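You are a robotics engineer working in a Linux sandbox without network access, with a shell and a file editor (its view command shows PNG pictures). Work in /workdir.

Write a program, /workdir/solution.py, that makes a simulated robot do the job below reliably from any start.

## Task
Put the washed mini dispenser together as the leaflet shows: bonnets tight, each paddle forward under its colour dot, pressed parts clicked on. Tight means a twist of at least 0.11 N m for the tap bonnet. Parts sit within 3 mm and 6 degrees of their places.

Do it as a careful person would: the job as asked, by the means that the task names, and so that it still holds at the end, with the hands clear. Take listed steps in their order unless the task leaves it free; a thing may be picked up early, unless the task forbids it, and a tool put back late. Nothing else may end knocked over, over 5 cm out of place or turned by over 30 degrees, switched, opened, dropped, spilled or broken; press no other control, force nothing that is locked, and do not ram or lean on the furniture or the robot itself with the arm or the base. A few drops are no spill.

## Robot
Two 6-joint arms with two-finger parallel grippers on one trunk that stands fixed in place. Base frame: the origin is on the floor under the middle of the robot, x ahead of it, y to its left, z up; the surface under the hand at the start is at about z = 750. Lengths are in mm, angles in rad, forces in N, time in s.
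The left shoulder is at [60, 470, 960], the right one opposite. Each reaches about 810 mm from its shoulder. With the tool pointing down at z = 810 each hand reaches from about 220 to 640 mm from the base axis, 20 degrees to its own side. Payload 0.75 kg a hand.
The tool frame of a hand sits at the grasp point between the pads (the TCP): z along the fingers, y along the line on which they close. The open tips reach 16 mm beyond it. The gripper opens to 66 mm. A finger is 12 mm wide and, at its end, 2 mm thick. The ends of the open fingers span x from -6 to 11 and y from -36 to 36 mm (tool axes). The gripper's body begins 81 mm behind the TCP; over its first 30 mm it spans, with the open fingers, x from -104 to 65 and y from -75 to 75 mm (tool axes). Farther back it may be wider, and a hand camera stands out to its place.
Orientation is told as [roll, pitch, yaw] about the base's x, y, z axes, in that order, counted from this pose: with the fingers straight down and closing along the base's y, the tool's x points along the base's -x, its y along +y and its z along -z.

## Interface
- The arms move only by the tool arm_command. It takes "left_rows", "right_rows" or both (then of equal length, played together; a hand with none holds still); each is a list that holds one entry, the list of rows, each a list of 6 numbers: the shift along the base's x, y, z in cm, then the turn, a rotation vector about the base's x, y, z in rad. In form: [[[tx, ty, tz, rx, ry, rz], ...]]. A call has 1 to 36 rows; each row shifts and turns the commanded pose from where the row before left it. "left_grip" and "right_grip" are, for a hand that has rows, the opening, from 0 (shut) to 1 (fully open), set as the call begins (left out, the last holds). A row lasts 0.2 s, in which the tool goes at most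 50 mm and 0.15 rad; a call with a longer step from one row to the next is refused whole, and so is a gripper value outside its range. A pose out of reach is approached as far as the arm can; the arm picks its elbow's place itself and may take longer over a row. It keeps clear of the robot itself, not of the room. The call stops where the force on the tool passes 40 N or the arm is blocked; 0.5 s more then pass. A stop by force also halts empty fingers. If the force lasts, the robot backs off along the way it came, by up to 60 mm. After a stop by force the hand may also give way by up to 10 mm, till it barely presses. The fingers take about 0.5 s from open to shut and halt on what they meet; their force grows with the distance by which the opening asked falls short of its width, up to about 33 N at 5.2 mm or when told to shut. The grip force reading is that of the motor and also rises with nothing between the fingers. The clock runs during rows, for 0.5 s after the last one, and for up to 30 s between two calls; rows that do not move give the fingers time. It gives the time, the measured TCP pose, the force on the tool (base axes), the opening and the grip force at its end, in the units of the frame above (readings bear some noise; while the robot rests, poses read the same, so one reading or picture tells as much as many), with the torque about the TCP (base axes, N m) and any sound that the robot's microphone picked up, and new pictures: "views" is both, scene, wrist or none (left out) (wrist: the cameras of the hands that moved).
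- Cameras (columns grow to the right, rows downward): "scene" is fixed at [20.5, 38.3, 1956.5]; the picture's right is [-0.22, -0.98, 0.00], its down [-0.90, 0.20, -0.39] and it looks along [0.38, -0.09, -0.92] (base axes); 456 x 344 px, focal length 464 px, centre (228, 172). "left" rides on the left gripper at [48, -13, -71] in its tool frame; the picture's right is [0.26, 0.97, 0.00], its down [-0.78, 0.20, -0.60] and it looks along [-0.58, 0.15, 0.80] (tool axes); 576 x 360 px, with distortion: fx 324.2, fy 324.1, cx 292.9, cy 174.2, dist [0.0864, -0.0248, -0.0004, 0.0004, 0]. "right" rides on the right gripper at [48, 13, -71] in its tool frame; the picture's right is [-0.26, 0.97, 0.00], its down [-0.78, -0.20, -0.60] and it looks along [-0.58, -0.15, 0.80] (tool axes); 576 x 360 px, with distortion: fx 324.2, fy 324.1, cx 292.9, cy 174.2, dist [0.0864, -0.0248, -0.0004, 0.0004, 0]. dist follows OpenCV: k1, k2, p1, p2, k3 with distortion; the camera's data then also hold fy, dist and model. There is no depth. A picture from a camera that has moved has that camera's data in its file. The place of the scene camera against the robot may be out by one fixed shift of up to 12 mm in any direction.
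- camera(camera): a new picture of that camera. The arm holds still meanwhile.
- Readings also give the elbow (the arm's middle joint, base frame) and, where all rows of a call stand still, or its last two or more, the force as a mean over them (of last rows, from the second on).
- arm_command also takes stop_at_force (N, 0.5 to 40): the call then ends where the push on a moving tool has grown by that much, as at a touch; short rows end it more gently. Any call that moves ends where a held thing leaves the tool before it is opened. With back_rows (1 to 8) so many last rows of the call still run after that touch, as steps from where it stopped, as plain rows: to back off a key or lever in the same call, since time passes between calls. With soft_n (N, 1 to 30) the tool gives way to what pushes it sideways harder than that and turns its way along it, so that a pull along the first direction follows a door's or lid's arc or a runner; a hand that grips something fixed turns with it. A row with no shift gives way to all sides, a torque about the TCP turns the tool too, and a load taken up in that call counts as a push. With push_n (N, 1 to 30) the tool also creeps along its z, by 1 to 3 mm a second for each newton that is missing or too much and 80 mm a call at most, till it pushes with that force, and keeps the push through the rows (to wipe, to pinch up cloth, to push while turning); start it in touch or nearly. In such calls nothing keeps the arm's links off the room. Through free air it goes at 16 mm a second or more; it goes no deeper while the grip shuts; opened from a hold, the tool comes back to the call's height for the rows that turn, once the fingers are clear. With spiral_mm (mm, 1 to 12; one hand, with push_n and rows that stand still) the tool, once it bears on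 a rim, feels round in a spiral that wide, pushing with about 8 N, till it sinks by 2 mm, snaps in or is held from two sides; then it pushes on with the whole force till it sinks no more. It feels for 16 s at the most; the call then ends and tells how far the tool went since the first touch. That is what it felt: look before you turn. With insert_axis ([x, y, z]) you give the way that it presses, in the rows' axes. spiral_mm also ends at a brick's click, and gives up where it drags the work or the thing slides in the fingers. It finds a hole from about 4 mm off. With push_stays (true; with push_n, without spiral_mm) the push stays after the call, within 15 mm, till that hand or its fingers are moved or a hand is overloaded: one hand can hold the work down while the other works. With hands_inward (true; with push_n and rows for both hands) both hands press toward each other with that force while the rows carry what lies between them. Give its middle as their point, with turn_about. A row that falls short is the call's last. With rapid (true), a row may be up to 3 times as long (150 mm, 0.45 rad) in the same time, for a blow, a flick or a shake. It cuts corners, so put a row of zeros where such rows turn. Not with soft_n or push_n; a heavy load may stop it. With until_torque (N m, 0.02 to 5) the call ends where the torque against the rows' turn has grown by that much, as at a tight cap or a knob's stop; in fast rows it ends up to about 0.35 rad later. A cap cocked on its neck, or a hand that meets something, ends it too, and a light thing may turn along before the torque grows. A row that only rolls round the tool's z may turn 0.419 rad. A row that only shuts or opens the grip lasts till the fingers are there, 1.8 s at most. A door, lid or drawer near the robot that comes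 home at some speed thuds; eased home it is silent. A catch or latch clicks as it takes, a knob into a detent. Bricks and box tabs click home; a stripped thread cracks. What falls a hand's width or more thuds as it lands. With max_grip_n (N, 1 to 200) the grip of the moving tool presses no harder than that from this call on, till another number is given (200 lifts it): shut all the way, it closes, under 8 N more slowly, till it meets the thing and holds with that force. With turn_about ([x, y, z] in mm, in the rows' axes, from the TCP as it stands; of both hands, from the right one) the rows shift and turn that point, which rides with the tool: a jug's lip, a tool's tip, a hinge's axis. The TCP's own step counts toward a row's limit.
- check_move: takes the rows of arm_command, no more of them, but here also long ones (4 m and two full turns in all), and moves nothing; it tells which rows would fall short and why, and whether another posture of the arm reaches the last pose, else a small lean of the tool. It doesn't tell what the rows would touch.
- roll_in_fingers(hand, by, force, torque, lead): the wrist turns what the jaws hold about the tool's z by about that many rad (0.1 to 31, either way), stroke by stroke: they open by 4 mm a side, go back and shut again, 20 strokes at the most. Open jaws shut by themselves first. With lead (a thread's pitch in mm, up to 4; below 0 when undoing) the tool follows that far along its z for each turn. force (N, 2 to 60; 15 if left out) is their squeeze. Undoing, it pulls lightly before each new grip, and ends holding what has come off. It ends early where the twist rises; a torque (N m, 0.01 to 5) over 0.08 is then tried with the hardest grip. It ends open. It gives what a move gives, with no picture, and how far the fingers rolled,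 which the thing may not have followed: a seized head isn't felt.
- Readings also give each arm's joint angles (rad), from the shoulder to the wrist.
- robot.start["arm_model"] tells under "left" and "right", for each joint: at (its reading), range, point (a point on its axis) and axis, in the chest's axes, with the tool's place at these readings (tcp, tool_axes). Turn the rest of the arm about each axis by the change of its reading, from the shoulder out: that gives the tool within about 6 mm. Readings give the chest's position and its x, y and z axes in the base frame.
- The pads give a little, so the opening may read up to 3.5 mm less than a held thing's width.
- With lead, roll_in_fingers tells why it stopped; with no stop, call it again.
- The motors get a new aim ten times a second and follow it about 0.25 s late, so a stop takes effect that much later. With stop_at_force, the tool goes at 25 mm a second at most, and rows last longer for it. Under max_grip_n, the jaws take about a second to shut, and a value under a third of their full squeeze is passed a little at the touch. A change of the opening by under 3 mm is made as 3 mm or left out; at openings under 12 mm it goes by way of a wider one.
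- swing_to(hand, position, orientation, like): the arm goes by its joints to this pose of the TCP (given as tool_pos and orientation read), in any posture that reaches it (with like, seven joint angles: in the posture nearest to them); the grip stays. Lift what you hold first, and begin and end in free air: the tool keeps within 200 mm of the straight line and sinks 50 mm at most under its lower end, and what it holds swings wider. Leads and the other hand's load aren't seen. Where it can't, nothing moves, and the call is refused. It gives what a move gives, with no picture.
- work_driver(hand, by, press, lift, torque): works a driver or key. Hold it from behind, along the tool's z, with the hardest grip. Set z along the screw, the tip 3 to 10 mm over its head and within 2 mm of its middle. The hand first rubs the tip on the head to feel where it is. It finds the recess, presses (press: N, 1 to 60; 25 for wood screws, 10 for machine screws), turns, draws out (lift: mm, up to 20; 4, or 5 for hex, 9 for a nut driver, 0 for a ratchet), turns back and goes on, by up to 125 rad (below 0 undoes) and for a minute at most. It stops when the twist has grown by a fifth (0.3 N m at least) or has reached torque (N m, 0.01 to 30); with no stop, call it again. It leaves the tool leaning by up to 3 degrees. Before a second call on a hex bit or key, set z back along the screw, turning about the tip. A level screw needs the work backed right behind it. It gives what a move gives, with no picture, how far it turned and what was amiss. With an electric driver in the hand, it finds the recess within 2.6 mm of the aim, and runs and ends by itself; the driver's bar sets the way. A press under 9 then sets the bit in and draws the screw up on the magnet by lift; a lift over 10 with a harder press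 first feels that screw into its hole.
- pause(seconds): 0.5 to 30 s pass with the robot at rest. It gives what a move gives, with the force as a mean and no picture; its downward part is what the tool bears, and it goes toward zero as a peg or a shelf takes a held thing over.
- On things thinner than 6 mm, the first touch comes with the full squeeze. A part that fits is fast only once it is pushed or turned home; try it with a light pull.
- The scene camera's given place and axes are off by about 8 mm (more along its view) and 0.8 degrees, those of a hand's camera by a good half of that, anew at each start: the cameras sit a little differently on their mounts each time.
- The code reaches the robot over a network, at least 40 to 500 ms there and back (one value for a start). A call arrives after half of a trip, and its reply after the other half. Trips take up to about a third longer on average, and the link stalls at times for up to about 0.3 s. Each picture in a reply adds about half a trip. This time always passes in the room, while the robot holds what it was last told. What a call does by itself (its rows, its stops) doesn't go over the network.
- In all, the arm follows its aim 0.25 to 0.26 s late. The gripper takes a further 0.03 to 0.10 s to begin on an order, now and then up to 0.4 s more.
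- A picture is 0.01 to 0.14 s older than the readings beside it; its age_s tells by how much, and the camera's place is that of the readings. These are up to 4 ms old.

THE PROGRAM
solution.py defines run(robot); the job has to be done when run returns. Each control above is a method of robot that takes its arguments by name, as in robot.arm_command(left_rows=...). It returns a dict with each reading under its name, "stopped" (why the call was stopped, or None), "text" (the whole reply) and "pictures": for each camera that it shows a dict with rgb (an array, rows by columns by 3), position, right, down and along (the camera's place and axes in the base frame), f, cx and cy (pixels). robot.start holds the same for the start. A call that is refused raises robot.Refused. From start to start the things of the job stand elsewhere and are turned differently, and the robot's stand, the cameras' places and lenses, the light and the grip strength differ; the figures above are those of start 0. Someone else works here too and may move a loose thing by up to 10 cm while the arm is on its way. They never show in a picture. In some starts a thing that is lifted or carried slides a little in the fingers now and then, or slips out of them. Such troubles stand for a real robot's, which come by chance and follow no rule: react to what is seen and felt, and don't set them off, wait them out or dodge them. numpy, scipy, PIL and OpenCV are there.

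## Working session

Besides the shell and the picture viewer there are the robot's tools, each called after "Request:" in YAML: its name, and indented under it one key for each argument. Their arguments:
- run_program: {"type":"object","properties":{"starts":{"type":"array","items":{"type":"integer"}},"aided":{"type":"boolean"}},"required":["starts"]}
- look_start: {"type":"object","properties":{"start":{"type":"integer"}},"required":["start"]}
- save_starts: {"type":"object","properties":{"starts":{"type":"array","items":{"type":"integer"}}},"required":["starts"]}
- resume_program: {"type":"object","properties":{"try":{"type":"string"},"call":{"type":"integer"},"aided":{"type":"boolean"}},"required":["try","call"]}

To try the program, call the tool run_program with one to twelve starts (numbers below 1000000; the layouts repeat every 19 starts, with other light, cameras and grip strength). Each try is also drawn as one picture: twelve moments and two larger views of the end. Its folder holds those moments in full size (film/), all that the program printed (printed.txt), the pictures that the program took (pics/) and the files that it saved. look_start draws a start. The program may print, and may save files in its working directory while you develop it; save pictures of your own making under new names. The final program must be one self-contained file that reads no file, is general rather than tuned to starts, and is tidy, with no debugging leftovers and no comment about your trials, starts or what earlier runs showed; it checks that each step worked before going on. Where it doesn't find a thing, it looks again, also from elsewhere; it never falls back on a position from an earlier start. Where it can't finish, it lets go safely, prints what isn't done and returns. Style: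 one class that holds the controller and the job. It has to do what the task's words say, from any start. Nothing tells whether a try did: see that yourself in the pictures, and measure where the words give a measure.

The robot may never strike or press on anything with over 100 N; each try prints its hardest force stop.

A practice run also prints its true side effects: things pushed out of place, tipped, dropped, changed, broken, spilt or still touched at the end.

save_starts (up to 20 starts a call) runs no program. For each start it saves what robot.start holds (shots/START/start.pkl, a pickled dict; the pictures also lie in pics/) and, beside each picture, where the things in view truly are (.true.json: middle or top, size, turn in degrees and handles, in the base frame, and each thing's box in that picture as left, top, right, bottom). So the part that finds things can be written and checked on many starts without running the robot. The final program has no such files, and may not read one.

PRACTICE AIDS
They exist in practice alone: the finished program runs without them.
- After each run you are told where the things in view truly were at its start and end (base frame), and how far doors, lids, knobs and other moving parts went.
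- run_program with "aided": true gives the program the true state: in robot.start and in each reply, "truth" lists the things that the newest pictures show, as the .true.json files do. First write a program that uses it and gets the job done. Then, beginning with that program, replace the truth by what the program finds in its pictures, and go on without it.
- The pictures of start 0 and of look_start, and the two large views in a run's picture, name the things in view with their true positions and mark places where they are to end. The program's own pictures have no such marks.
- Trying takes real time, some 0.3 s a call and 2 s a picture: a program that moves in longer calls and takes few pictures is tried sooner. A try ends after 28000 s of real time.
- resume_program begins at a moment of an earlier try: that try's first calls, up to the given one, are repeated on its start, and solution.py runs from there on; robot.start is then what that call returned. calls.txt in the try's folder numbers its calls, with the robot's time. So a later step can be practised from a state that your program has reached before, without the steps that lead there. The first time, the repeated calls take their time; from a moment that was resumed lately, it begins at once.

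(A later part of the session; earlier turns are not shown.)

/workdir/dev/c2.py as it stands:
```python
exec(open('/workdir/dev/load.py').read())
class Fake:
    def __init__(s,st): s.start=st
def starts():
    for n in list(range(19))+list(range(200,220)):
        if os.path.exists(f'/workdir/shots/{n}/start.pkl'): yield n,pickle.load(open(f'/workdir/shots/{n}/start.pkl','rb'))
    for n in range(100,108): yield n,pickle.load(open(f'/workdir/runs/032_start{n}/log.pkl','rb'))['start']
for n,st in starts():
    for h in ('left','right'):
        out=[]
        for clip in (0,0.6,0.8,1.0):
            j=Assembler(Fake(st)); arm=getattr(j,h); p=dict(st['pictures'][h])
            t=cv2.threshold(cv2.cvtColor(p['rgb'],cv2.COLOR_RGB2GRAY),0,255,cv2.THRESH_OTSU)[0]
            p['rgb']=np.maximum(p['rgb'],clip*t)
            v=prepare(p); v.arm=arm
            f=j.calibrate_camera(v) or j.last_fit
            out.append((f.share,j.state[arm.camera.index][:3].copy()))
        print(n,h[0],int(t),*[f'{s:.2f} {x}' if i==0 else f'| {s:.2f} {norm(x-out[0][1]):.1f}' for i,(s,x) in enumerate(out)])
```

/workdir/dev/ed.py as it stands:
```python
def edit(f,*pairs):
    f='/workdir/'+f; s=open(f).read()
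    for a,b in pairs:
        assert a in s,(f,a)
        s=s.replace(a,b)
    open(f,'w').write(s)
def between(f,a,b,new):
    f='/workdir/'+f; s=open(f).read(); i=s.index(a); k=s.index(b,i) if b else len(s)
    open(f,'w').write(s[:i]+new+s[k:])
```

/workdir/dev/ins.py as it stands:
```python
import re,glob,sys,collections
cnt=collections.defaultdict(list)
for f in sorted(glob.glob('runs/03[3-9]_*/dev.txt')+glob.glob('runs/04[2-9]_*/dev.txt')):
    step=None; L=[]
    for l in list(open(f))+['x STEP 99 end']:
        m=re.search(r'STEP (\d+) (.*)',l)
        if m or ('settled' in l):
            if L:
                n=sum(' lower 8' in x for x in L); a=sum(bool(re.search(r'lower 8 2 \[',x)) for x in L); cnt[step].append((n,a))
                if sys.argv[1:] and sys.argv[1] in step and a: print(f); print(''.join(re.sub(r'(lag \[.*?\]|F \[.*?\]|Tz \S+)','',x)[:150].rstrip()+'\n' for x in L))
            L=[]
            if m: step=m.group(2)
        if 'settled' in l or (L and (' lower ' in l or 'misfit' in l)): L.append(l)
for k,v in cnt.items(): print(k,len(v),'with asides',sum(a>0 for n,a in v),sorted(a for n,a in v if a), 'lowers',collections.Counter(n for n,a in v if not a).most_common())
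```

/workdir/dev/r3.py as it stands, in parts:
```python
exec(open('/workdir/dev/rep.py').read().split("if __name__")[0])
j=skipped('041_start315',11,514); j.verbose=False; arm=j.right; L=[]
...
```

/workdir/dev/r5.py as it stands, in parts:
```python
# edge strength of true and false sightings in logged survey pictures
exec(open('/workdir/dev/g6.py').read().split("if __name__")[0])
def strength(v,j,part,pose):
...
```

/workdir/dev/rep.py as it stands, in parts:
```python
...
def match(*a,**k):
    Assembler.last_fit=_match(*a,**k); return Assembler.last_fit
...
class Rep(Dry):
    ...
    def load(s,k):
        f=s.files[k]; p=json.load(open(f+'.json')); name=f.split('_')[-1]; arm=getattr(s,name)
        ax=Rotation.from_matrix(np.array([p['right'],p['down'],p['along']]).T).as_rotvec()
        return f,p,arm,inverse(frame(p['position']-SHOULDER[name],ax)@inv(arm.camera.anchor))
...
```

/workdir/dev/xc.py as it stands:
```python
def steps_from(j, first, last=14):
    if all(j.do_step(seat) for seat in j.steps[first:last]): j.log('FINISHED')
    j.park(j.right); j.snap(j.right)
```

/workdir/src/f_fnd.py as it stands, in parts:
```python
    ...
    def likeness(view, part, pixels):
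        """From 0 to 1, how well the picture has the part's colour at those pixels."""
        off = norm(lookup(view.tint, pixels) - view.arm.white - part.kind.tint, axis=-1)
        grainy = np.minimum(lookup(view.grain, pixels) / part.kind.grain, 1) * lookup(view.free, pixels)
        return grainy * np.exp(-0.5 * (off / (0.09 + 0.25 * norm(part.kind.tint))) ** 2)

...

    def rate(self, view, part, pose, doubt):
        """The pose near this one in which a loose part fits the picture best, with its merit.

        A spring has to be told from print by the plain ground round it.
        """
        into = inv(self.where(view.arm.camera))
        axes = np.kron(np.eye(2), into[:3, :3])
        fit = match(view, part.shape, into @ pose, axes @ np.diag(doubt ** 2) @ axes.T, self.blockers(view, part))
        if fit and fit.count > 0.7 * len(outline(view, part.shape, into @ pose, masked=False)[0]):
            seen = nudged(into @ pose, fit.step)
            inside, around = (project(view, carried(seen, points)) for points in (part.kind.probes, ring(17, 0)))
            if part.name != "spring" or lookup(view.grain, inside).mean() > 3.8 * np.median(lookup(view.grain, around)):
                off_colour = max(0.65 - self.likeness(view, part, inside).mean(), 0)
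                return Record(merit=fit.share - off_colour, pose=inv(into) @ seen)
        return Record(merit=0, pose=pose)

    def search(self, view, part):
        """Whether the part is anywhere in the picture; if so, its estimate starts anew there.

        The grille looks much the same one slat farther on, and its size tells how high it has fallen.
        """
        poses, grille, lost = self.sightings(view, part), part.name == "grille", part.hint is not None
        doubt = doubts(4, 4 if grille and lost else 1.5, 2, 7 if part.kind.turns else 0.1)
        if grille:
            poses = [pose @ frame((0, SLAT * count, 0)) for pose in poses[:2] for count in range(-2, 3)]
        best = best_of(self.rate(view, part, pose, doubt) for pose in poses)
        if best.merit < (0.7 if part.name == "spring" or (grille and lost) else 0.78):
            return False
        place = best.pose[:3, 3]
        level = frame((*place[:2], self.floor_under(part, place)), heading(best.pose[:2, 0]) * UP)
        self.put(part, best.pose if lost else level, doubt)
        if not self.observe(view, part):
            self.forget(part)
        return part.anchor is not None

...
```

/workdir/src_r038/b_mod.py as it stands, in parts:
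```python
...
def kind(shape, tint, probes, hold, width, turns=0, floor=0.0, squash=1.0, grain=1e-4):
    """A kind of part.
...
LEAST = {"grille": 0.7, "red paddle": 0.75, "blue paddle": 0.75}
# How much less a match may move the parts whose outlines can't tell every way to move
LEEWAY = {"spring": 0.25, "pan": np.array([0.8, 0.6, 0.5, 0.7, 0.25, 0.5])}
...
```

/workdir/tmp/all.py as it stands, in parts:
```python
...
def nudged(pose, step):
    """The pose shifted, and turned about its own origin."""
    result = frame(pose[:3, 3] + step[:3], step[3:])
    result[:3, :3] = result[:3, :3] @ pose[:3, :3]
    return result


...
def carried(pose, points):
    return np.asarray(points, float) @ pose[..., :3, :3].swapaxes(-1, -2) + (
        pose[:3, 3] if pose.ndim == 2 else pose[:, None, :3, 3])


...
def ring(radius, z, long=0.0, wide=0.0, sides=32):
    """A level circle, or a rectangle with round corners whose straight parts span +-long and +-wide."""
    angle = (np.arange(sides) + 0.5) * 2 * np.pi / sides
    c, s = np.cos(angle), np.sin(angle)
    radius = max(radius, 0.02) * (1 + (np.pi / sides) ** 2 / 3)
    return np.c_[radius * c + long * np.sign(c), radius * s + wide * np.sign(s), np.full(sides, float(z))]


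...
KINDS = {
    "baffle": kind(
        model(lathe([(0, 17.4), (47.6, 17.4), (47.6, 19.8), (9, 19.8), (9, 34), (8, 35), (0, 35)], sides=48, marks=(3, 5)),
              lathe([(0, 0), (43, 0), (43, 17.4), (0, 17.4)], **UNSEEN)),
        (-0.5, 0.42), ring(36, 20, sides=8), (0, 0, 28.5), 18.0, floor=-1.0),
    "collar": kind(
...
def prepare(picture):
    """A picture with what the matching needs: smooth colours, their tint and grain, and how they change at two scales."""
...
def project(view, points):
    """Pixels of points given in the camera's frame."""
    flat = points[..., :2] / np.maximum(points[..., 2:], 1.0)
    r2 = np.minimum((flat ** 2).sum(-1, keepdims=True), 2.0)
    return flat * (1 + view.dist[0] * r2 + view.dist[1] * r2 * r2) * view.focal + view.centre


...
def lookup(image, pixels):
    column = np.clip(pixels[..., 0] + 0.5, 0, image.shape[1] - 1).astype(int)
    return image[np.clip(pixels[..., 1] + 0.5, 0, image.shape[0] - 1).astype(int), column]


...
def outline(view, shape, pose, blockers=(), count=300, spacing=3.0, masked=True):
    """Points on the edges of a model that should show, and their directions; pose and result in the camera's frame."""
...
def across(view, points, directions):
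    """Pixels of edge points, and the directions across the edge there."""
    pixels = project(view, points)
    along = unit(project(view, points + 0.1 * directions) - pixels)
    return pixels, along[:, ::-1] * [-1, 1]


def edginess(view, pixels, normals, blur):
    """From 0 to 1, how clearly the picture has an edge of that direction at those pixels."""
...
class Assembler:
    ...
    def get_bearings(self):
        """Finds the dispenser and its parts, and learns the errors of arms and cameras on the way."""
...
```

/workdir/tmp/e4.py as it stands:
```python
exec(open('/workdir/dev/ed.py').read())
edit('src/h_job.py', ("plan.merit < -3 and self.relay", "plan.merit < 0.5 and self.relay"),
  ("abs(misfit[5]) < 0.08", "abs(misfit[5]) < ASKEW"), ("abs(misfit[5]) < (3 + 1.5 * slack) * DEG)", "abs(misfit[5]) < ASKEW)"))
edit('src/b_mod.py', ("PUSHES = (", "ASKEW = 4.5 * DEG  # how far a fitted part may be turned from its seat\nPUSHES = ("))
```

```bash
cd /workdir && python3 dev/ins.py bonnet | cut -c1-170 | head -150; cat dev/dry.py dev/d1.py dev/dsum.py; ls shots
```

```text
runs/034_start115/dev.txt
[418 1462s] settled  w 32.0 q3 1.23  part [-0.25 -1.53 24.43 -1.19 -0.19  0.07]  <[475.0, -213.0, 947.0] yaw -60.0 tilt 1 z [934.0, 961.0]>
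[419 1467s] lower 8 0 0  w 32.0 q3 1.23  part [ 1.71 -2.18 14.87 -0.52  0.02 -0.05]  <[477.0, -213.0, 938.0] yaw -60.0 tilt 1 z [925.0, 951.0]>
[420 1474s] lower 8 0.0 0  w 32.0 q3 1.23  part [ 0.99 -1.43 10.63 -0.    0.27 -0.  ]  <[477.0, -213.0, 933.0] yaw -60.0 tilt 0 z [920.0, 946.0]>
[421 1477s] lower 8 0.0 0  w 32.0 q3 1.23  part [ 0.89 -1.46  9.67  0.1   0.32  0.12]  <[477.0, -213.0, 933.0] yaw -60.0 tilt 0 z [920.0, 946.0]>
[422 1481s] lower 8 2.5 0  w 32.0 q3 1.23  part [ 1.   -1.74  9.69  0.23  0.07  0.02]  <[477.0, -213.0, 933.0] yaw -60.0 tilt 0 z [920.0, 946.0]>
[423 1485s] lower 8 2 [ 2.84 -1.64  0.  ]  w 32.0 q3 1.22  part [ 2.72 -0.9  10.27 -0.18 -0.13 -0.17]  <[478.0, -212.0, 933.0] yaw -60.0 tilt 1 z [920
[424 1489s] lower 8 2 [-0.   -3.27  0.  ]  w 32.0 q3 1.22  part [ 1.61 -1.68 10.22  0.21  0.12 -0.04]  <[478.0, -213.0, 933.0] yaw -60.0 tilt 1 z [920
[425 1494s] lower 8 2 [-2.84 -1.64  0.  ]  w 32.0 q3 1.22  part [ 0.56 -2.99 10.3   0.75  0.32 -0.15]  <[477.0, -214.0, 933.0] yaw -60.0 tilt 0 z [920
[426 1498s] lower 8 2 [-2.84  1.64  0.  ]  w 32.0 q3 1.21  part [ 0.55 -2.63 10.44  0.83  0.68  0.07]  <[477.0, -214.0, 933.0] yaw -60.0 tilt 0 z [920
[427 1503s] lower 8 2 [0.   3.27 0.  ]  w 32.0 q3 1.21  part [ 0.71 -1.5   9.94  0.73  0.63 -0.02]  <[477.0, -213.0, 933.0] yaw -59.0 tilt 0 z [920.0,
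[428 1508s] lower 8 2 [2.84 1.64 0.  ]  w 32.0 q3 1.21  part [ 4.24  0.73  9.47 -0.05  0.13  0.02]  <[480.0, -211.0, 933.0] yaw -59.0 tilt 1 z [919.0,
[429 1513s] lower 8 5.0 0  w 32.0 q3 1.20  part [ 2.19 -0.62  9.17  0.9   0.27 -0.07]  <[478.0, -212.0, 932.0] yaw -59.0 tilt 2 z [919.0, 946.0]>
[430 1516s] lower 8 7.5 0  w 32.0 q3 1.19  part [ 1.85 -0.84  8.74  1.31  0.22  0.15]  <[478.0, -212.0, 932.0] yaw -60.0 tilt 3 z [918.0, 946.0]>

runs/034_start117/dev.txt
[384 1185s] settled  w 32.2 q3 1.11  part [-0.04 -0.09 23.1  -0.24 -0.56 -0.16]  <[380.0, 51.0, 945.0] yaw 175.0 tilt 1 z [932.0, 958.0]>
[385 1189s] lower 8 0 0  w 32.2 q3 1.11  part [-0.24 -0.07 14.85  0.07 -0.08 -0.15]  <[379.0, 52.0, 938.0] yaw 175.0 tilt 0 z [925.0, 951.0]>
[386 1194s] lower 8 0.0 0  w 32.2 q3 1.11  part [ 0.89  2.2  10.5  -0.09 -0.31 -0.07]  <[381.0, 53.0, 933.0] yaw 175.0 tilt 0 z [920.0, 946.0]>
[387 1197s] lower 8 0.0 0  w 32.2 q3 1.11  part [ 0.81  2.02 10.42 -0.06 -0.26 -0.07]  <[381.0, 53.0, 933.0] yaw 175.0 tilt 0 z [920.0, 946.0]>
[388 1202s] lower 8 2.5 0  w 32.2 q3 1.11  part [ 0.81  2.02 10.42 -0.06 -0.26 -0.07]  <[381.0, 53.0, 933.0] yaw 175.0 tilt 0 z [920.0, 946.0]>
[389 1205s] lower 8 2 [ 2.84 -1.64  0.  ]  w 32.2 q3 1.11  part [ 0.9   2.22 10.55 -0.07 -0.33 -0.12]  <[381.0, 53.0, 933.0] yaw 175.0 tilt 1 z [919.0
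[390 1209s] lower 8 2 [-0.   -3.27  0.  ]  w 32.2 q3 1.11  part [-0.79 -0.57  6.12  0.29  0.77  0.16]  <[379.0, 51.0, 929.0] yaw 175.0 tilt 0 z [916.0
[394 1219s] misfit bonnet [-0.34 -0.48  6.81  0.21  0.29 -0.08] False <[379.0, 51.0, 929.0] yaw 174.0 tilt 0 z [916.0, 942.0]> <[466.0, -3.0, 870.0] y
[440 1652s] misfit bonnet [ 0.16 -2.26  0.51 -0.29  0.16 -0.01] False <[380.0, 25.0, 923.0] yaw 166.0 tilt 0 z [910.0, 936.0]> <[471.0, -20.0, 870.0]
[459 1763s] misfit bonnet [ 0.16 -0.06  0.83 -0.24 -0.05  0.  ] False <[382.0, 7.0, 923.0] yaw 170.0 tilt 0 z [910.0, 936.0]> <[477.0, -32.0, 870.0] y
[471 1865s] misfit bonnet [-0.7  -1.15  0.87  0.14  0.23 -0.  ] True <[382.0, 7.0, 923.0] yaw 170.0 tilt 0 z [910.0, 936.0]> <[477.0, -32.0, 870.0] ya

runs/034_start126/dev.txt
[427 1427s] settled  w 32.2 q3 1.10  part [ 0.31  0.1  23.25 -0.26 -0.34 -0.  ]  <[444.0, 32.0, 945.0] yaw 172.0 tilt 1 z [932.0, 959.0]>
[428 1432s] lower 8 0 0  w 32.2 q3 1.10  part [ 0.06 -0.73 14.09  0.27  0.42 -0.08]  <[444.0, 32.0, 936.0] yaw 172.0 tilt 0 z [923.0, 949.0]>
[429 1439s] lower 8 0.0 0  w 32.2 q3 1.11  part [ 0.11  1.33 10.8   0.45  0.   -0.15]  <[444.0, 34.0, 933.0] yaw 172.0 tilt 0 z [920.0, 946.0]>
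[430 1443s] lower 8 0.0 0  w 32.2 q3 1.10  part [ 0.07  1.27 11.26  0.49  0.05 -0.15]  <[444.0, 33.0, 933.0] yaw 172.0 tilt 0 z [920.0, 946.0]>
[431 1451s] lower 8 2.5 0  w 32.2 q3 1.10  part [ 0.09  1.27 11.25  0.44  0.09 -0.05]  <[444.0, 33.0, 933.0] yaw 172.0 tilt 0 z [920.0, 946.0]>
[432 1456s] lower 8 2 [ 2.84 -1.64  0.  ]  w 32.2 q3 1.10  part [ 0.93  1.36 10.26  0.57 -0.01 -0.11]  <[445.0, 34.0, 933.0] yaw 172.0 tilt 1 z [920.0
[433 1462s] lower 8 2 [-0.   -3.27  0.  ]  w 32.2 q3 1.10  part [-1.15 -1.    6.77  1.33  0.86 -0.12]  <[443.0, 31.0, 929.0] yaw 171.0 tilt 0 z [916.0
[437 1474s] misfit bonnet [-0.64 -0.45  6.79  0.21  0.26 -0.02] False <[443.0, 31.0, 929.0] yaw 172.0 tilt 0 z [916.0, 942.0]> <[534.0, -16.0, 870.0]
[479 1982s] misfit bonnet [-1.56 -0.56  0.64  0.29  0.13 -0.  ] True <[440.0, 25.0, 923.0] yaw 173.0 tilt 0 z [910.0, 936.0]> <[532.0, -19.0, 870.0] y

runs/036_start137/dev.txt
[427 1649s] settled  w 32.2 q3 1.22  part [ 0.54  0.3  23.97 -0.4  -0.11  0.06]  <[463.0, -97.0, 947.0] yaw 42.0 tilt 1 z [934.0, 960.0]>
[428 1655s] lower 8 0 0  w 32.2 q3 1.22  part [ 0.68  0.39 18.12  0.02  0.27  0.06]  <[463.0, -97.0, 940.0] yaw 42.0 tilt 0 z [927.0, 953.0]>
[429 1662s] lower 8 0.0 0  w 32.2 q3 1.22  part [ 1.26  0.88 14.6   0.23  0.46  0.06]  <[464.0, -96.0, 937.0] yaw 42.0 tilt 0 z [924.0, 950.0]>
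[430 1666s] lower 8 0.0 0  w 32.2 q3 1.21  part [ 1.49  1.05 12.65  0.52  0.74  0.05]  <[464.0, -96.0, 935.0] yaw 42.0 tilt 1 z [921.0, 948.0]>
[431 1670s] lower 8 2.5 0  w 32.2 q3 1.21  part [ 1.08  1.23 10.96  0.68  0.73  0.04]  <[464.0, -96.0, 933.0] yaw 42.0 tilt 1 z [920.0, 946.0]>
[432 1674s] lower 8 5.0 0  w 32.2 q3 1.21  part [ 0.91  0.51  8.68  0.88  1.02 -0.06]  <[464.0, -97.0, 932.0] yaw 42.0 tilt 1 z [919.0, 946.0]>
[433 1679s] lower 8 5.0 0  w 32.2 q3 1.21  part [ 1.05  0.35  8.69  0.84  1.06 -0.05]  <[464.0, -97.0, 932.0] yaw 42.0 tilt 2 z [918.0, 945.0]>
[434 1685s] lower 8 2 [ 2.84 -1.64  0.  ]  w 32.2 q3 1.21  part [ 1.12  0.41  9.28  0.86  1.04 -0.17]  <[464.0, -97.0, 932.0] yaw 42.0 tilt 2 z [918.0
[435 1689s] lower 8 2 [-0.   -3.27  0.  ]  w 32.2 q3 1.21  part [1.41 0.21 9.87 0.9  0.99 0.12]  <[464.0, -97.0, 932.0] yaw 42.0 tilt 2 z [918.0, 946.
[436 1694s] lower 8 2 [-2.84 -1.64  0.  ]  w 32.2 q3 1.21  part [-0.82  0.18  8.92  1.46  0.97  0.07]  <[462.0, -97.0, 931.0] yaw 42.0 tilt 3 z [918.0
[437 1698s] lower 8 2 [-2.84  1.64  0.  ]  w 32.2 q3 1.20  part [-0.19  0.45  9.96  1.38  0.97  0.07]  <[463.0, -97.0, 932.0] yaw 42.0 tilt 3 z [919.0
[438 1702s] lower 8 2 [0.   3.27 0.  ]  w 32.2 q3 1.20  part [0.31 1.57 9.7  1.19 0.93 0.1 ]  <[463.0, -96.0, 932.0] yaw 42.0 tilt 3 z [919.0, 946.0]>
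[439 1707s] lower 8 2 [2.84 1.64 0.  ]  w 32.2 q3 1.20  part [2.32 1.7  9.56 0.77 0.97 0.04]  <[465.0, -95.0, 932.0] yaw 42.0 tilt 3 z [919.0, 946.0]>
[440 1715s] lower 8 7.5 0  w 32.0 q3 1.20  part [ 1.55  0.71  7.17  1.17  1.37 -0.07]  <[463.0, -97.0, 931.0] yaw 43.0 tilt 7 z [916.0, 946.0]>

runs/036_start137/dev.txt
[592 2512s] settled  w 31.5 q3 1.00  part [ 0.38  0.47 28.28 -0.27 -0.12  0.16]  <[463.0, -97.0, 950.0] yaw -36.0 tilt 0 z [937.0, 963.0]>
[593 2518s] lower 8 0 0  w 31.5 q3 0.99  part [ 0.36  0.44 27.78 -0.19 -0.04  0.16]  <[463.0, -97.0, 950.0] yaw -36.0 tilt 0 z [937.0, 963.0]>
[594 2523s] lower 8 2.5 0  w 31.5 q3 0.99  part [ 0.5   0.55 26.83 -0.06  0.08  0.16]  <[463.0, -97.0, 950.0] yaw -36.0 tilt 0 z [937.0, 963.0]>
[595 2528s] lower 8 2 [ 2.84 -1.64  0.  ]  w 31.5 q3 0.99  part [ 0.46  0.53 26.69  0.08  0.17 -0.02]  <[463.0, -97.0, 949.0] yaw -36.0 tilt 0 z [936.
[596 2535s] lower 8 5.0 0  w 31.5 q3 0.99  part [ 0.61  0.37 26.69  0.05  0.2  -0.13]  <[463.0, -97.0, 949.0] yaw -36.0 tilt 0 z [936.0, 962.0]>
[597 2542s] lower 8 2 [-0.   -3.27  0.  ]  w 31.5 q3 0.98  part [-0.97 -1.07 24.89  0.6   0.71 -0.14]  <[462.0, -99.0, 947.0] yaw -36.0 tilt 1 z [934.
[598 2551s] lower 8 7.5 0  w 31.5 q3 0.99  part [-0.46 -2.07 22.77  0.66  0.73 -0.  ]  <[462.0, -99.0, 946.0] yaw -36.0 tilt 2 z [932.0, 959.0]>
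[599 2556s] lower 8 7.5 0  w 31.5 q3 0.99  part [-0.38 -2.54 22.14  0.82  0.64 -0.12]  <[462.0, -99.0, 945.0] yaw -36.0 tilt 3 z [931.0, 959.0]>
[600 2566s] lower 8 2 [-2.84 -1.64  0.  ]  w 31.5 q3 0.99  part [-0.89 -3.01 22.07  0.94  0.75 -0.12]  <[462.0, -100.0, 945.0] yaw -36.0 tilt 3 z [931
[601 2571s] lower 8 2 [-2.84  1.64  0.  ]  w 31.5 q3 0.99  part [-0.79 -2.08 22.15  0.74  0.73 -0.  ]  <[462.0, -99.0, 945.0] yaw -36.0 tilt 4 z [931.
[602 2576s] lower 8 2 [0.   3.27 0.  ]  w 31.5 q3 0.99  part [-0.63 -1.25 21.63  0.42  0.81  0.06]  <[462.0, -98.0, 945.0] yaw -36.0 tilt 4 z [931.0,

runs/036_start137/dev.txt
[610 2620s] settled  w 31.5 q3 0.90  part [ 0.27 -0.58 25.26 -1.13 -0.71 -0.08]  <[463.0, -97.0, 949.0] yaw -35.0 tilt 2 z [935.0, 962.0]>
[611 2625s] lower 8 0 0  w 31.5 q3 0.90  part [ 0.75 -0.17 24.11 -1.1  -0.68 -0.09]  <[463.0, -97.0, 947.0] yaw -35.0 tilt 2 z [934.0, 961.0]>
[612 2629s] lower 8 2.5 0  w 31.5 q3 0.90  part [-0.18 -0.4  20.91 -0.59 -0.39  0.15]  <[463.0, -97.0, 946.0] yaw -35.0 tilt 5 z [931.0, 960.0]>
[613 2633s] lower 8 2.5 0  w 31.4 q3 0.90  part [ 0.04  0.4  19.87 -0.6  -0.56  0.15]  <[463.0, -97.0, 945.0] yaw -35.0 tilt 6 z [930.0, 960.0]>
[614 2639s] lower 8 5.0 0  w 31.2 q3 0.90  part [-0.45 -0.66 13.39  0.    0.13 -0.09]  <[461.0, -99.0, 940.0] yaw -36.0 tilt 17 z [921.0, 958.0]>
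[615 2645s] lower 8 5.0 0  w 31.2 q3 0.90  part [-0.62 -0.82 10.22  0.3   0.4  -0.09]  <[460.0, -99.0, 938.0] yaw -36.0 tilt 24 z [918.0, 958.0]>
[616 2649s] lower 8 5.0 0  w 31.2 q3 0.90  part [-0.62 -0.82 10.22  0.3   0.4  -0.09]  <[461.0, -98.0, 937.0] yaw -36.0 tilt 22 z [918.0, 957.0]>
[617 2654s] lower 8 2 [ 2.84 -1.64  0.  ]  w 31.2 q3 0.89  part [-0.47 -0.09  9.54  0.37  0.31  0.02]  <[461.0, -98.0, 937.0] yaw -36.0 tilt 20 z [918
[618 2658s] lower 8 2 [-0.   -3.27  0.  ]  w 31.2 q3 0.89  part [-1.36 -2.91  6.89  1.21  0.83  0.14]  <[460.0, -101.0, 934.0] yaw -36.0 tilt 22 z [91
[626 2683s] misfit bonnet [ 1.11 -3.26  6.68  0.27 -0.32 -0.11] False <[488.0, -76.0, 927.0] yaw -37.0 tilt 68 z [901.0, 954.0]> <[554.0, -143.0, 870.
[639 2723s] misfit bonnet [ 2.07 -4.37  6.2   0.34 -0.15 -0.11] False <[488.0, -76.0, 927.0] yaw -37.0 tilt 68 z [901.0, 954.0]> <[554.0, -143.0, 870.

runs/036_start144/dev.txt
[508 2262s] settled  w 31.9 q3 1.41  part [ 1.77  0.6  24.83 -0.39 -0.45 -0.13]  <[355.0, -130.0, 947.0] yaw -82.0 tilt 1 z [934.0, 960.0]>
[509 2267s] lower 8 0 0  w 31.9 q3 1.41  part [ 1.56  0.29 17.2   0.31  0.42 -0.08]  <[355.0, -131.0, 940.0] yaw -81.0 tilt 0 z [927.0, 953.0]>
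[510 2272s] lower 8 0.0 0  w 31.9 q3 1.40  part [ 1.32 -0.03 10.32  0.96  1.23 -0.05]  <[355.0, -131.0, 933.0] yaw -81.0 tilt 2 z [919.0, 947.0]>
[511 2276s] lower 8 0.0 0  w 31.9 q3 1.40  part [1.82 0.53 9.83 0.97 1.25 0.11]  <[356.0, -130.0, 933.0] yaw -80.0 tilt 2 z [919.0, 947.0]>
[512 2281s] lower 8 2.5 0  w 31.9 q3 1.39  part [2.54 1.39 9.88 1.12 1.43 0.03]  <[356.0, -130.0, 933.0] yaw -80.0 tilt 3 z [918.0, 947.0]>
[513 2286s] lower 8 2 [ 2.84 -1.64  0.  ]  w 31.9 q3 1.38  part [ 3.35  0.93  9.56  1.36  1.54 -0.18]  <[356.0, -130.0, 933.0] yaw -80.0 tilt 3 z [918
[514 2290s] lower 8 2 [-0.   -3.27  0.  ]  w 31.9 q3 1.38  part [ 2.53  0.59 10.06  1.63  1.7   0.01]  <[356.0, -130.0, 933.0] yaw -79.0 tilt 4 z [918
[515 2294s] lower 8 2 [-2.84 -1.64  0.  ]  w 31.9 q3 1.38  part [ 1.86 -0.3   9.84  1.8   2.09  0.13]  <[355.0, -131.0, 933.0] yaw -78.0 tilt 3 z [918
[516 2297s] lower 8 2 [-2.84  1.64  0.  ]  w 31.7 q3 1.38  part [-1.11 -0.46  5.95  2.46  2.74  0.18]  <[353.0, -131.0, 929.0] yaw -76.0 tilt 0 z [916
[520 2306s] misfit bonnet [-0.17  0.31  6.32  0.18 -0.1   0.16] False <[353.0, -130.0, 929.0] yaw -76.0 tilt 0 z [916.0, 942.0]> <[445.0, -86.0, 870.0
[573 2764s] misfit bonnet [ 0.01  0.11  0.09  0.16 -0.03  0.  ] True <[353.0, -135.0, 923.0] yaw -128.0 tilt 0 z [910.0, 936.0]> <[445.0, -88.0, 870.0

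runs/037_start161/dev.txt
[380 1503s] settled  w 32.1 q3 1.35  part [-0.06 -0.63 24.94 -0.73 -0.34  0.14]  <[374.0, -48.0, 946.0] yaw 172.0 tilt 1 z [933.0, 960.0]>
[381 1508s] lower 8 0 0  w 32.1 q3 1.35  part [ 0.48 -0.57 15.85 -0.37  0.38  0.17]  <[375.0, -47.0, 938.0] yaw 172.0 tilt 1 z [925.0, 951.0]>
[382 1514s] lower 8 0.0 0  w 32.1 q3 1.35  part [ 0.77  1.5  10.44 -0.21  0.41 -0.14]  <[375.0, -45.0, 933.0] yaw 172.0 tilt 0 z [920.0, 946.0]>
[383 1518s] lower 8 0.0 0  w 32.1 q3 1.35  part [ 0.53  1.14 10.37 -0.15  0.51 -0.14]  <[375.0, -45.0, 933.0] yaw 172.0 tilt 1 z [920.0, 946.0]>
[384 1523s] lower 8 2.5 0  w 32.1 q3 1.35  part [ 0.52  1.16 10.39 -0.13  0.49  0.1 ]  <[375.0, -45.0, 933.0] yaw 173.0 tilt 1 z [919.0, 946.0]>
[385 1527s] lower 8 2 [ 2.84 -1.64  0.  ]  w 32.1 q3 1.35  part [ 0.35 -0.07  7.6   0.37  0.77 -0.02]  <[375.0, -47.0, 930.0] yaw 173.0 tilt 4 z [915.
[389 1540s] misfit bonnet [-0.03  0.39  6.3   0.37 -0.93  0.11] False <[374.0, -47.0, 929.0] yaw 172.0 tilt 0 z [916.0, 942.0]> <[464.0, -97.0, 870.0]
[443 2024s] misfit bonnet [ 0.14 -0.07  0.2   0.21 -0.14 -0.  ] True <[372.0, -50.0, 923.0] yaw 159.0 tilt 0 z [910.0, 936.0]> <[462.0, -99.0, 870.0]

baffle 36 with asides 0 [] lowers [(1, 24), (2, 9), (4, 2), (3, 1)]
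collar 36 with asides 0 [] lowers [(2, 30), (3, 3), (1, 3)]
spike 36 with asides 0 [] lowers [(2, 27), (3, 9)]
filter 36 with asides 7 [1, 1, 1, 2, 2, 2, 2] lowers [(2, 17), (6, 5), (5, 3), (3, 3), (1, 1)]
pan 38 with asides 3 [1, 6, 6] lowers [(2, 28), (6, 5), (4, 1), (1, 1)]
grille 36 with asides 11 [1, 2, 2, 2, 2, 2, 2, 2, 2, 3, 3] lowers [(1, 19), (2, 3), (3, 2), (0, 1)]
plunger 63 with asides 0 [] lowers [(3, 39), (2, 12), (4, 11), (7, 1)]
spring 66 with asides 0 [] lowers [(4, 33), (5, 23), (6, 3), (8, 3), (7, 2), (9, 1), (3, 1)]
bonnet 70 with asides 8 [1, 2, 2, 2, 4, 5, 6, 6] lowers [(2, 32), (3, 21), (4, 5), (0, 4)]
red paddle 32 with asides 0 [] lowers [(3, 12), (2, 9), (4, 5), (5, 2), (1, 2), (0, 1), (7, 1)]
blue paddle 29 with asides 0 [] lowers [(3, 16), (2, 8), (4, 3), (5, 2)]
# kinematic dry run: perfect arm, perfect sight
exec(open('/workdir/dev/load.py').read())
import json
NAMES={'tank baffle':'baffle','bottle collar':'collar','bottle spike':'spike','air filter':'filter','drip pan':'pan','drip grille':'grille','tap plunger':'plunger','tap spring':'spring','tap bonnet':'bonnet','red paddle':'red paddle','blue paddle':'blue paddle'}
NOMINAL=[('pan',(62,-295)),('grille',(-24,-295)),('plunger',(-158,-183)),('plunger',(-96,-183)),('spring',(-158,-233)),('spring',(-96,-233)),('bonnet',(-158,-289)),('bonnet',(-96,-289)),('red paddle',(-106,-347)),('blue paddle',(-106,-407)),('collar',(-100,250)),('baffle',(40,240)),('spike',(-105,385)),('filter',(5,375))]
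class Fake:
    Refused=Exception
    def __init__(s,n): s.start=pickle.load(open(f'/workdir/shots/{n}/start.pkl','rb'))
class Dry(Assembler):
    verbose=False
    def __init__(s,n,shift=(0,0)):
        super().__init__(Fake(n)); s.calls=0; s.rows=0; s.reply=dict(s.reply,left_gripper_force=0,left_grip_force=9,right_grip_force=9); s.seen={}
        T=[]
        for f in glob.glob(f'/workdir/shots/{n}/pics/*.true.json'):
            t=json.load(open(f)); t=t if isinstance(t,list) else t['things']
            T+=[u for u in t if not any(u['name']==v['name'] and norm(np.subtract(u['centre'],v['centre']))<5 for v in T)]
        d=[t for t in T if t['name']=='mini dispenser'][0]; sh=np.r_[shift,0]
        s.D=frame(np.r_[d['centre'][:2],TABLE]+sh)@spun((d['yaw']+90)*DEG)
        for p in s.parts:
            c=[t for t in T if NAMES.get(t['name'])==p.name]
            if c:
                t=c[0]; T.remove(t); pose=frame(np.r_[t['centre'][:2],TRAY_FLOOR+p.kind.floor]+sh)@spun((t['yaw']+90)*DEG)
                if 'paddle' in p.name: pose=pose@frame((19.5,0,0))
            else:
                for nm,xy in NOMINAL:
                    pose=frame(s.D[:3,3]+[*xy,4+p.kind.floor])
                    if nm==p.name and all(norm(pose[:2,3]-q[:2,3])>25 for q in s.seen.values()): break
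            s.seen[p.number]=pose
    def log(s,*a):
        if s.verbose: print('   ',*a)
    def state_of(s,*a): pass
    def true(s,*a): return ''
    def checkpoint(s,*a): pass
    def take_view(s,arm): return Record(arm=arm,tint=np.zeros((2,2,2)),smooth=np.arange(12.).reshape(2,2,3))
    def snap(s,arm,grip=None):
        if grip is not None: arm.width=grip
        s.calls+=1; return s.take_view(arm)
    def observe(s,view,thing,*a,**k): return True
    def track(s,*a,**k): return True
    def review(s,view,things): return []
    def shown(s,*a): return 0
    def spot_dispenser(s,view): s.put(s.dispenser,s.D,np.ones(6)); return True
    def search(s,view,part): s.put(part,s.seen[part.number],np.ones(6)); return True
    def adapt(s,*a): pass
    def send(s,arm,steps,grip=None,**o):
        s.calls+=1; s.rows+=len(steps); a=np.array(steps); assert norm(a[:,:3],axis=1).max()<50 and norm(a[:,3:],axis=1).max()<.15
        if grip is not None:
            near=[p for p in s.parts if p.anchor is not None and norm(carried(s.where(p),[p.kind.hold,p.kind.hold*[-1,-1,1]])-carried(s.where(arm),PINCH),axis=1).min()<9]
            arm.width=max(grip,max(p.kind.width for p in near)-1 if near else 0)
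        if getattr(s,'part',None): s.reply[arm.name+'_torque']=[0,0,.4*(s.misfit(*s.part)[2]<0.01 and grip==0)]
        return True
    def follow(s,arm,path,force=None,**o):
        r=super().follow(arm,path,force,**o); arm.joints=np.array(path[-1]); return r
    def screw(s,part,seat):
        s.reply['stopped']=None; s.reply['right_torque']=s.reply['left_torque']=[0,0,0]; s.part=(part,seat); super().screw(part,seat); s.part=None
    def calibrate_camera(s,arm): s.park(arm)
    def press(s,part,seat):
        super().press(part,seat); part.anchor=seat.pose.copy()
    def do_step(s,seat):
        k=[q is seat for q in s.steps].index(True); s.log('STEP',k,seat.name); ok=super().do_step(seat)
        if not ok: s.log('FAILED',k)
        return ok
    def steer(s,arm,point,place,force=None,**o):
        for _ in range(3):
            q=arm.joints.copy(); q[FINE]+=np.linalg.solve(s.leverage(arm,q,point)[:,FINE],place-carried(s.where(arm),point)); arm.joints=q
        s.calls+=1; s.rows+=6
        if force is not None and force[2]<-15: s.fast=True
        return True
exec(open('/workdir/dev/dry.py').read()); exec(open('/workdir/dev/xc.py').read()); exec(open('/workdir/dev/x10.py').read())
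for n in sys.argv[1:]:
    j=Dry(int(n)); j.verbose=True; t=time.time(); print('=== start',n)
    experiment(j); print('total',j.calls,j.rows,time.time()-t)
import sys,re
for n in sys.argv[1:]:
    L=open(f'/workdir/tmp/dry/{n}.txt').read().split('\n'); out=[]; 
    for l in L:
        m=re.search(r'STEP (\d+)',l)
        if m: out.append(f'|{m[1]}:')
        m=re.search(r'take (\w)\w+ .*? (-?[\d.]+) lean (\d+) here (\S+) there (\S+) q \[(.*)\]',l)
        if m: out.append(f"{m[1]}{float(m[2]):.0f}/{m[3]}°/{float(m[6].split()[2]):.2f}")
        if 'beyond' in l: out.append('B%d'%float(l.split()[-1]))
        if 'strokes' in l:
            c=max(eval(l[l.index('['):]),key=lambda c:c[2]); out.append(f'S{c[0]}{c[1]}')
        if re.search('FAILED|Error|LEFT|route NONE',l): out.append(l.strip()[:30])
    print(n,' '.join(out),L[-2][:24])
0
1
10
11
12
13
14
15
16
17
18
2
200
201
202
203
204
205
206
207
208
209
210
211
212
213
214
215
216
217
218
219
3
313
315
318
320
321
4
5
6
7
8
9
```

```bash
cd /workdir && cat dev/g6.py dev/devkit.py dev/xc.py | cut -c1-260; grep -l "relay" runs/03[3-7]*/dev.txt | wc -l; grep -h -A1 "] relay" runs/03[3-7]*/dev.txt | grep "] take" | awk '{print $4,$5,$6}' | sed 's/ -\?[0-9.]*$//' | sort | uniq -c
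```

```text
# search of one part in logged survey pictures
exec(open('/workdir/dev/c2.py').read().split('for n,st in starts')[0])
def restore(st,p,skip):
    j=Assembler(Fake(st)); arm=getattr(j,p['h']); arm.width=p['width']; arm.joints=p['joints']
    arm.anchor=p['tool']; arm.camera.anchor=inv(p['tool'])@p['cam']; j.state[:]=0; j.cover*=1e-4
    arm.index=arm.index[:6]
    for i,T in p['things'].items():
        if j.things[i].name not in skip: j.put(j.things[i],T,doubts(.5,.5,.1,.1))
    j.put(j.surroundings,frame(p['things'][0][:3,3]),doubts(.1,.1,.1,.1))
    v=prepare(p['pic']); v.arm=arm; j.mask_fingers(v)
    bright = v.tint[v.smooth[..., 1] > np.median(v.smooth[..., 1])]
    return j,v
if __name__=='__main__':
  name=sys.argv[1]
  for run in sys.argv[2:]:
    log=pickle.load(open(f'/workdir/runs/{run}/log.pkl','rb')); st=log['start']
    P=[(i,p) for i,p in enumerate(log['pics']) if p['h']=='right' and p['tag']=='' and 1 in p['things']]
    W=[p for p in log['pics'] if p['h']=='right' and p['tag']=='' and 1 not in p['things']][2:]
    vs=[prepare(p['pic']) for p in W]; white=np.mean([np.median(v.tint[v.smooth[..., 1] > np.median(v.smooth[..., 1])],axis=0) for v in vs],0)
    for i,p in P:
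        j,v=restore(st,p,[name]); v.arm.white=white; part=[q for q in j.parts if q.name==name][0]; t=time.time(); j.last_fit=None
        ok=j.search(v,part); tr=[u for u in p['truth'] or [] if name in u['name']]
        print(run,i,ok,f'{time.time()-t:.1f}s',*( [f'{j.last_fit.share:.2f}',j.last_fit.count,j.where(part)[:3,3],round(heading(j.where(part)[:2,0])/DEG)] if ok else []),[(u['centre'],u['yaw']) for u in tr])


import pickle, time, traceback, os
np.set_printoptions(linewidth=200, suppress=True, precision=2)
DG = np.array([1, 1, 1, 57.3, 57.3, 57.3])


_match = match
def match(*a, **k):
    Assembler.last_fit = _match(*a, **k); return Assembler.last_fit


class Loader(pickle.Unpickler):
    def persistent_load(s, i): return Record


class Counted:
    def __init__(s, robot):
        s.robot, s.start, s.Refused, s.n, s.calls, s.truth, s.owner = robot, robot.start, robot.Refused, 0, [], {}, None
        s.note(robot.start)

    def note(s, r):
        for t in r.get('truth') or []:
            L = s.truth.setdefault(t['name'], [])
            L[:] = [u for u in L if np.linalg.norm(np.subtract(u['centre'], t['centre'])) > 12 and t['name'] in ('tap spring', 'tap plunger', 'tap bonnet', 'parts tray')][-3:] + [t]

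    def __getattr__(s, name):
        f = getattr(s.robot, name)
        def g(**kw):
            t = time.time(); r = f(**kw); s.n += 1; s.note(r)
            s.calls.append(dict(n=s.n, name=name, kw=kw, real=time.time() - t, reply={k: v for k, v in r.items() if k != 'pictures'}))
            for l in r['text'].split('\n'):
                if s.owner and not l.startswith(('t:', 'left_', 'right_', 'chest', 'right joints', 'left joints', 'taken', 'stops so far')): s.owner.log('   >>', l[:300])
            return r
        return g


class Dev(Assembler):
    def __init__(s, robot):
        s.pics = []; s.tag = ''; s.t0 = time.time(); s.lines = open('dev.txt', 'w')
        super().__init__(Counted(robot))

    def log(s, *a):
        print(f"[{s.robot.n} {time.time()-s.t0:.0f}s]", *a, file=s.lines, flush=True)

    def take_view(s, arm, **k):
        v = super().take_view(arm, **k); picture = s.reply['pictures'][arm.name]; v.no = len(s.pics)
        s.pics.append(dict(tag=s.tag, h=arm.name, pic=picture, n=s.robot.n, width=arm.width, joints=arm.joints, cam=s.where(arm.camera), tool=s.where(arm), fits=[],
                           things={i: s.where(t) for i, t in enumerate(s.things) if t.anchor is not None}, truth=s.robot.calls[-1]['reply'].get('truth') if s.robot.calls else None))
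        return v

    def observe(s, view, thing, *a, **k):
        ok = super().observe(view, thing, *a, **k); f = s.last_fit; name = getattr(thing, 'name', 'fingers')
        s.log('pic', view.no, view.arm.name, name, 'OK' if ok else 'NO', f and f"share {f.share:.2f} n {f.count} surprise {f.surprise:.1f} step {f.step*DG}")
        s.pics[view.no]['fits'].append((name, bool(ok), inv(s.where(view.arm.camera)) @ s.where(thing)))
        s.pics[view.no]['cam'] = s.where(view.arm.camera); s.pics[view.no]['tool'] = s.where(view.arm)
        return ok

    def state_of(s, tag, arm, part=None, goal=None):
        r = s.reply
        s.log(tag, 'F', np.array(r[arm.name + '_contact_force']), 'w', arm.width, 'q3 %.2f' % arm.joints[2], 'lag', ((arm.aim - command(arm.joints)) * 1e3).round(),
              *(['part', (s.misfit(part, goal) if isinstance(goal, Record) else step_to(goal, s.where(part))) * DG] if part else []), 'Tz', r[arm.name + '_torque'][2], s.true(part.name, s.where(part)[:3, 3]) if part else '', '')

    def true(s, name, near=None):
        L = [t for t in s.reply.get('truth') or [] if name in t['name']]
        if near is not None: L = sorted(L, key=lambda t: norm(t['centre'] - near))[:1]
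        return ' '.join(f"<{t['centre']} yaw {t.get('yaw')} tilt {t.get('tilt')} z {t.get('foot_top_z')}>" for t in L)

    def checkpoint(s, name):
        d = {k: v for k, v in vars(s).items() if k not in ('robot', 'pics', 'lines', 't0', 'last_fit')}
        pickle.dump(d, open(f'cp_{s.robot.n}.pkl', 'wb')); s.log('CHECKPOINT', name, s.robot.n)

    def do_step(s, seat):
        k = [q is seat for q in s.steps].index(True); s.tag = seat.name; s.log('STEP', k, s.tag)
        ok = super().do_step(seat)
        if ok: s.checkpoint(f'done {k} {s.tag}')
        else: s.log('FAILED', k); print('FAILED', k, s.tag)
        return ok

    def dump(s):
        pickle.dump(dict(pics=s.pics, calls=s.robot.calls, start=s.robot.start), open('log.pkl', 'wb'))


def run(robot):
    if globals().get('RESUME'):
        j = Dev.__new__(Dev); j.pics = []; j.fast = False; j.t0 = time.time(); j.lines = open('dev.txt', 'w'); j.robot = Counted(robot)
        vars(j).update(Loader(open('/workdir/runs/' + RESUME + '.pkl', 'rb')).load()); j.robot.n = int(RESUME.split('_')[-1])
        for p in j.parts: p.kind = KINDS[p.name]; p.shape = p.kind.pinched if p.parent in (j.left, j.right) else p.kind.shape
        j.dispenser.shape = dispenser_model()
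    else:
        j = Dev(robot)
    j.robot.owner = j
    try:
        experiment(j)
    except Exception:
        traceback.print_exc(); j.log(traceback.format_exc())
    j.dump(); print('calls', j.robot.n, 'pics', len(j.pics), 'real', round(time.time() - j.t0))
def steps_from(j, first, last=14):
    if all(j.do_step(seat) for seat in j.steps[first:last]): j.log('FINISHED')
    j.park(j.right); j.snap(j.right)
36
     21 left baffle
     16 left collar
     23 left filter
     17 left spike
     25 right grille
      1 right pan
     13 right red paddle
```

```bash
cd /workdir && cat > dev/r6.py <<'EOF'
# edge strength of true fits of loose parts, on trays and on the table
exec(open('/workdir/dev/g6.py').read().split("if __name__")[0])
import collections
out=collections.defaultdict(list)
for run in sys.argv[1:]:
    log=pickle.load(open(run+'/log.pkl','rb')); st=log['start']; seen=set()
    for i,p in enumerate(log['pics']):
        if 1 not in p['things']: continue
        for name,ok,pose in p['fits']:
            if not ok or name not in KINDS: continue
            W=p['cam']@pose
            if W[2,3]>766 or norm(pose[:3,3])<150: continue
            x,y=(W[:3,3]-p['things'][1][:3,3])[:2]
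            where='tray' if x>-205 and abs(y-8)>137 else 'table'
            if (name,where) in seen and where=='tray': continue
            seen.add((name,where))
            v=prepare(p['pic'])
            P,D=outline(v,KINDS[name].shape,pose)
            if len(P)<12: continue
            px,n=across(v,P,D); out[name,where].append(edginess(v,px,n,1.2).mean())
for k in sorted(out): print(k,len(out[k]),np.percentile(out[k],[0,10,50]).round(2))
EOF
time python3 dev/r6.py runs/03[4-7]_*
```

```text
('baffle', 'table') 138 [0.54 0.58 0.61]
('baffle', 'tray') 35 [0.52 0.57 0.61]
('blue paddle', 'tray') 36 [0.55 0.59 0.62]
('bonnet', 'tray') 36 [0.67 0.7  0.73]
('collar', 'table') 36 [0.31 0.33 0.36]
('collar', 'tray') 35 [0.48 0.52 0.56]
('filter', 'table') 6 [0.66 0.68 0.73]
('filter', 'tray') 35 [0.64 0.67 0.69]
('grille', 'table') 59 [0.32 0.36 0.43]
('grille', 'tray') 35 [0.51 0.65 0.69]
('pan', 'table') 339 [0.17 0.25 0.51]
('pan', 'tray') 35 [0.45 0.51 0.55]
('plunger', 'tray') 35 [0.51 0.54 0.6 ]
('red paddle', 'table') 14 [0.62 0.62 0.65]
('red paddle', 'tray') 36 [0.58 0.64 0.67]
('spike', 'table') 74 [0.38 0.4  0.46]
('spike', 'tray') 35 [0.51 0.52 0.55]
('spring', 'tray') 35 [0.23 0.45 0.55]
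real	0m33.269s
user	0m30.568s
sys	0m2.078s
```

```bash
cd /workdir && cat > /tmp/e1.py <<'EOF'
exec(open('/workdir/dev/ed.py').read())
# ---- B: faint outlines
between('src/f_fnd.py','    def rate(self','    def search(self','''    def rate(self, view, part, pose, doubt):
        """The pose near this one in which a loose part fits the picture best, with its merit.

        A spring has to be told from print by the plain ground round it, and a small white part from a picture's grain.
        """
        into, blockers = inv(self.where(view.arm.camera)), self.blockers(view, part)
        axes = np.kron(np.eye(2), into[:3, :3])
        fit = match(view, part.shape, into @ pose, axes @ np.diag(doubt ** 2) @ axes.T, blockers)
        if fit and fit.count > 0.7 * len(outline(view, part.shape, into @ pose, masked=False)[0]):
            seen = nudged(into @ pose, fit.step)
            inside, around = (project(view, carried(seen, points)) for points in (part.kind.probes, ring(17, 0)))
            if part.name != "spring" or lookup(view.grain, inside).mean() > 3.8 * np.median(lookup(view.grain, around)):
                off_colour = max(0.65 - self.likeness(view, part, inside).mean(), 0)
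                strength = edginess(view, *across(view, *outline(view, part.shape, seen, blockers)), 1.2)
                faint = 2 * max(CLEAR.get(part.name, 0) - strength.sum() / max(len(strength), 1), 0)
                return Record(merit=fit.share - off_colour - faint, pose=inv(into) @ seen)
        return Record(merit=0, pose=pose)

''')
edit('src/b_mod.py',('# How much less a match','''# How strong the edges have to be of parts whose colour and size don't tell them from a bare table
CLEAR = {"bonnet": 0.42, "spike": 0.38, "plunger": 0.38}
# How much less a match'''))
EOF
python3 /tmp/e1.py; cat > dev/r7.py <<'EOF'
exec(open('/workdir/dev/rep.py').read().split("if __name__")[0])
class R(Rep):
    def rate(s,view,part,pose,doubt):
        r=Assembler.rate(s,view,part,pose,doubt)
        if r.merit>.3 and part.name in CLEAR:
            P=outline(view,part.shape,inv(s.where(view.arm.camera))@r.pose,s.blockers(view,part))
            print('RATE',part.name,'%.2f share %.2f strength %.2f'%(r.merit,s.last_fit.share,edginess(view,*across(view,*P),1.2).mean()),r.pose[:3,3].round())
        return r
j=R(sys.argv[1]); 
try: j.get_bearings()
except Out: pass
for p in j.parts: print('PART',p.name,None if p.anchor is None else j.where(p)[:3,3])
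EOF
python3 dev/r7.py 041_start321 | grep "RATE\|PART\|DIV"
```

```text
RATE plunger 1.00 share 1.00 strength 0.61 [ 368. -159.  754.]
RATE plunger 0.98 share 0.98 strength 0.62 [ 368. -159.  753.]
RATE plunger 0.98 share 0.98 strength 0.62 [ 368. -159.  753.]
RATE bonnet 0.95 share 0.95 strength 0.74 [ 301. -263.  753.]
RATE bonnet 0.97 share 0.97 strength 0.73 [ 363. -266.  754.]
RATE bonnet 0.97 share 0.97 strength 0.73 [ 363. -266.  754.]
RATE bonnet 0.97 share 0.97 strength 0.72 [ 363. -266.  754.]
RATE bonnet 0.95 share 0.95 strength 0.74 [ 301. -263.  753.]
RATE bonnet 0.95 share 0.95 strength 0.74 [ 301. -263.  753.]
RATE plunger 0.88 share 0.88 strength 0.53 [ 305. -158.  754.]
RATE plunger 0.90 share 0.90 strength 0.52 [ 306. -157.  753.]
RATE spike 0.80 share 0.80 strength 0.53 [337. 390. 753.]
PART baffle [496.8  261.87 751.16]
PART collar [356.42 256.27 753.47]
PART spike [336.71 390.05 753.3 ]
PART filter [386.06 382.16 752.08]
PART pan [ 521.25 -277.18  754.05]
PART grille [ 434.7  -274.24  763.26]
PART plunger [ 367.54 -159.08  753.29]
PART plunger [ 305.29 -157.34  753.57]
PART spring [ 365.71 -209.32  753.99]
PART spring [ 303.52 -206.55  753.4 ]
PART bonnet [ 362.71 -265.67  754.39]
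PART bonnet [ 301.24 -262.84  753.33]
PART red paddle [ 350.19 -322.81  754.53]
PART blue paddle [ 348.3  -382.6   754.34]
```

```bash
cd /workdir && sed -i 's/r.merit>.3 and/r.merit!=0 and/' dev/r7.py && python3 dev/r7.py 041_start321 | grep "RATE\|DIV" | head -20
```

```text
RATE plunger 1.00 share 1.00 strength 0.61 [ 368. -159.  754.]
RATE plunger 0.98 share 0.98 strength 0.62 [ 368. -159.  753.]
RATE plunger 0.98 share 0.98 strength 0.62 [ 368. -159.  753.]
RATE bonnet 0.25 share 0.81 strength 0.14 [ 551. -122.  750.]
RATE bonnet 0.27 share 0.76 strength 0.21 [ 517. -120.  749.]
RATE bonnet 0.22 share 0.78 strength 0.14 [ 535. -139.  753.]
RATE bonnet -0.41 share 0.27 strength 0.08 [ 581. -318.  754.]
RATE bonnet 0.25 share 0.81 strength 0.14 [ 551. -122.  750.]
RATE bonnet 0.27 share 0.76 strength 0.21 [ 517. -120.  749.]
RATE bonnet 0.22 share 0.78 strength 0.14 [ 535. -139.  753.]
RATE bonnet -0.41 share 0.27 strength 0.08 [ 581. -318.  754.]
RATE bonnet 0.95 share 0.95 strength 0.74 [ 301. -263.  753.]
RATE bonnet 0.97 share 0.97 strength 0.73 [ 363. -266.  754.]
RATE bonnet 0.97 share 0.97 strength 0.73 [ 363. -266.  754.]
RATE bonnet 0.97 share 0.97 strength 0.72 [ 363. -266.  754.]
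RATE bonnet 0.95 share 0.95 strength 0.74 [ 301. -263.  753.]
RATE bonnet 0.20 share 0.61 strength 0.22 [ 358. -104.  750.]
RATE bonnet 0.95 share 0.95 strength 0.74 [ 301. -263.  753.]
RATE bonnet 0.02 share 0.59 strength 0.14 [ 575. -219.  754.]
RATE plunger 0.88 share 0.88 strength 0.53 [ 305. -158.  754.]
```

```bash
cd /workdir && sed -e 's/ or norm(pose\[:3,3\])<150//' -e "s/if (name,where) in seen and where=='tray': continue/if name not in ('bonnet','spike','plunger') or p['width']<50: continue/" dev/r6.py > dev/r6b.py && python3 dev/r6b.py runs/03[3-7]_*
```

```text
('bonnet', 'tray') 364 [0.25 0.57 0.71]
('plunger', 'tray') 232 [0.23 0.47 0.59]
('spike', 'table') 134 [0.37 0.39 0.46]
('spike', 'tray') 143 [0.33 0.52 0.56]
```

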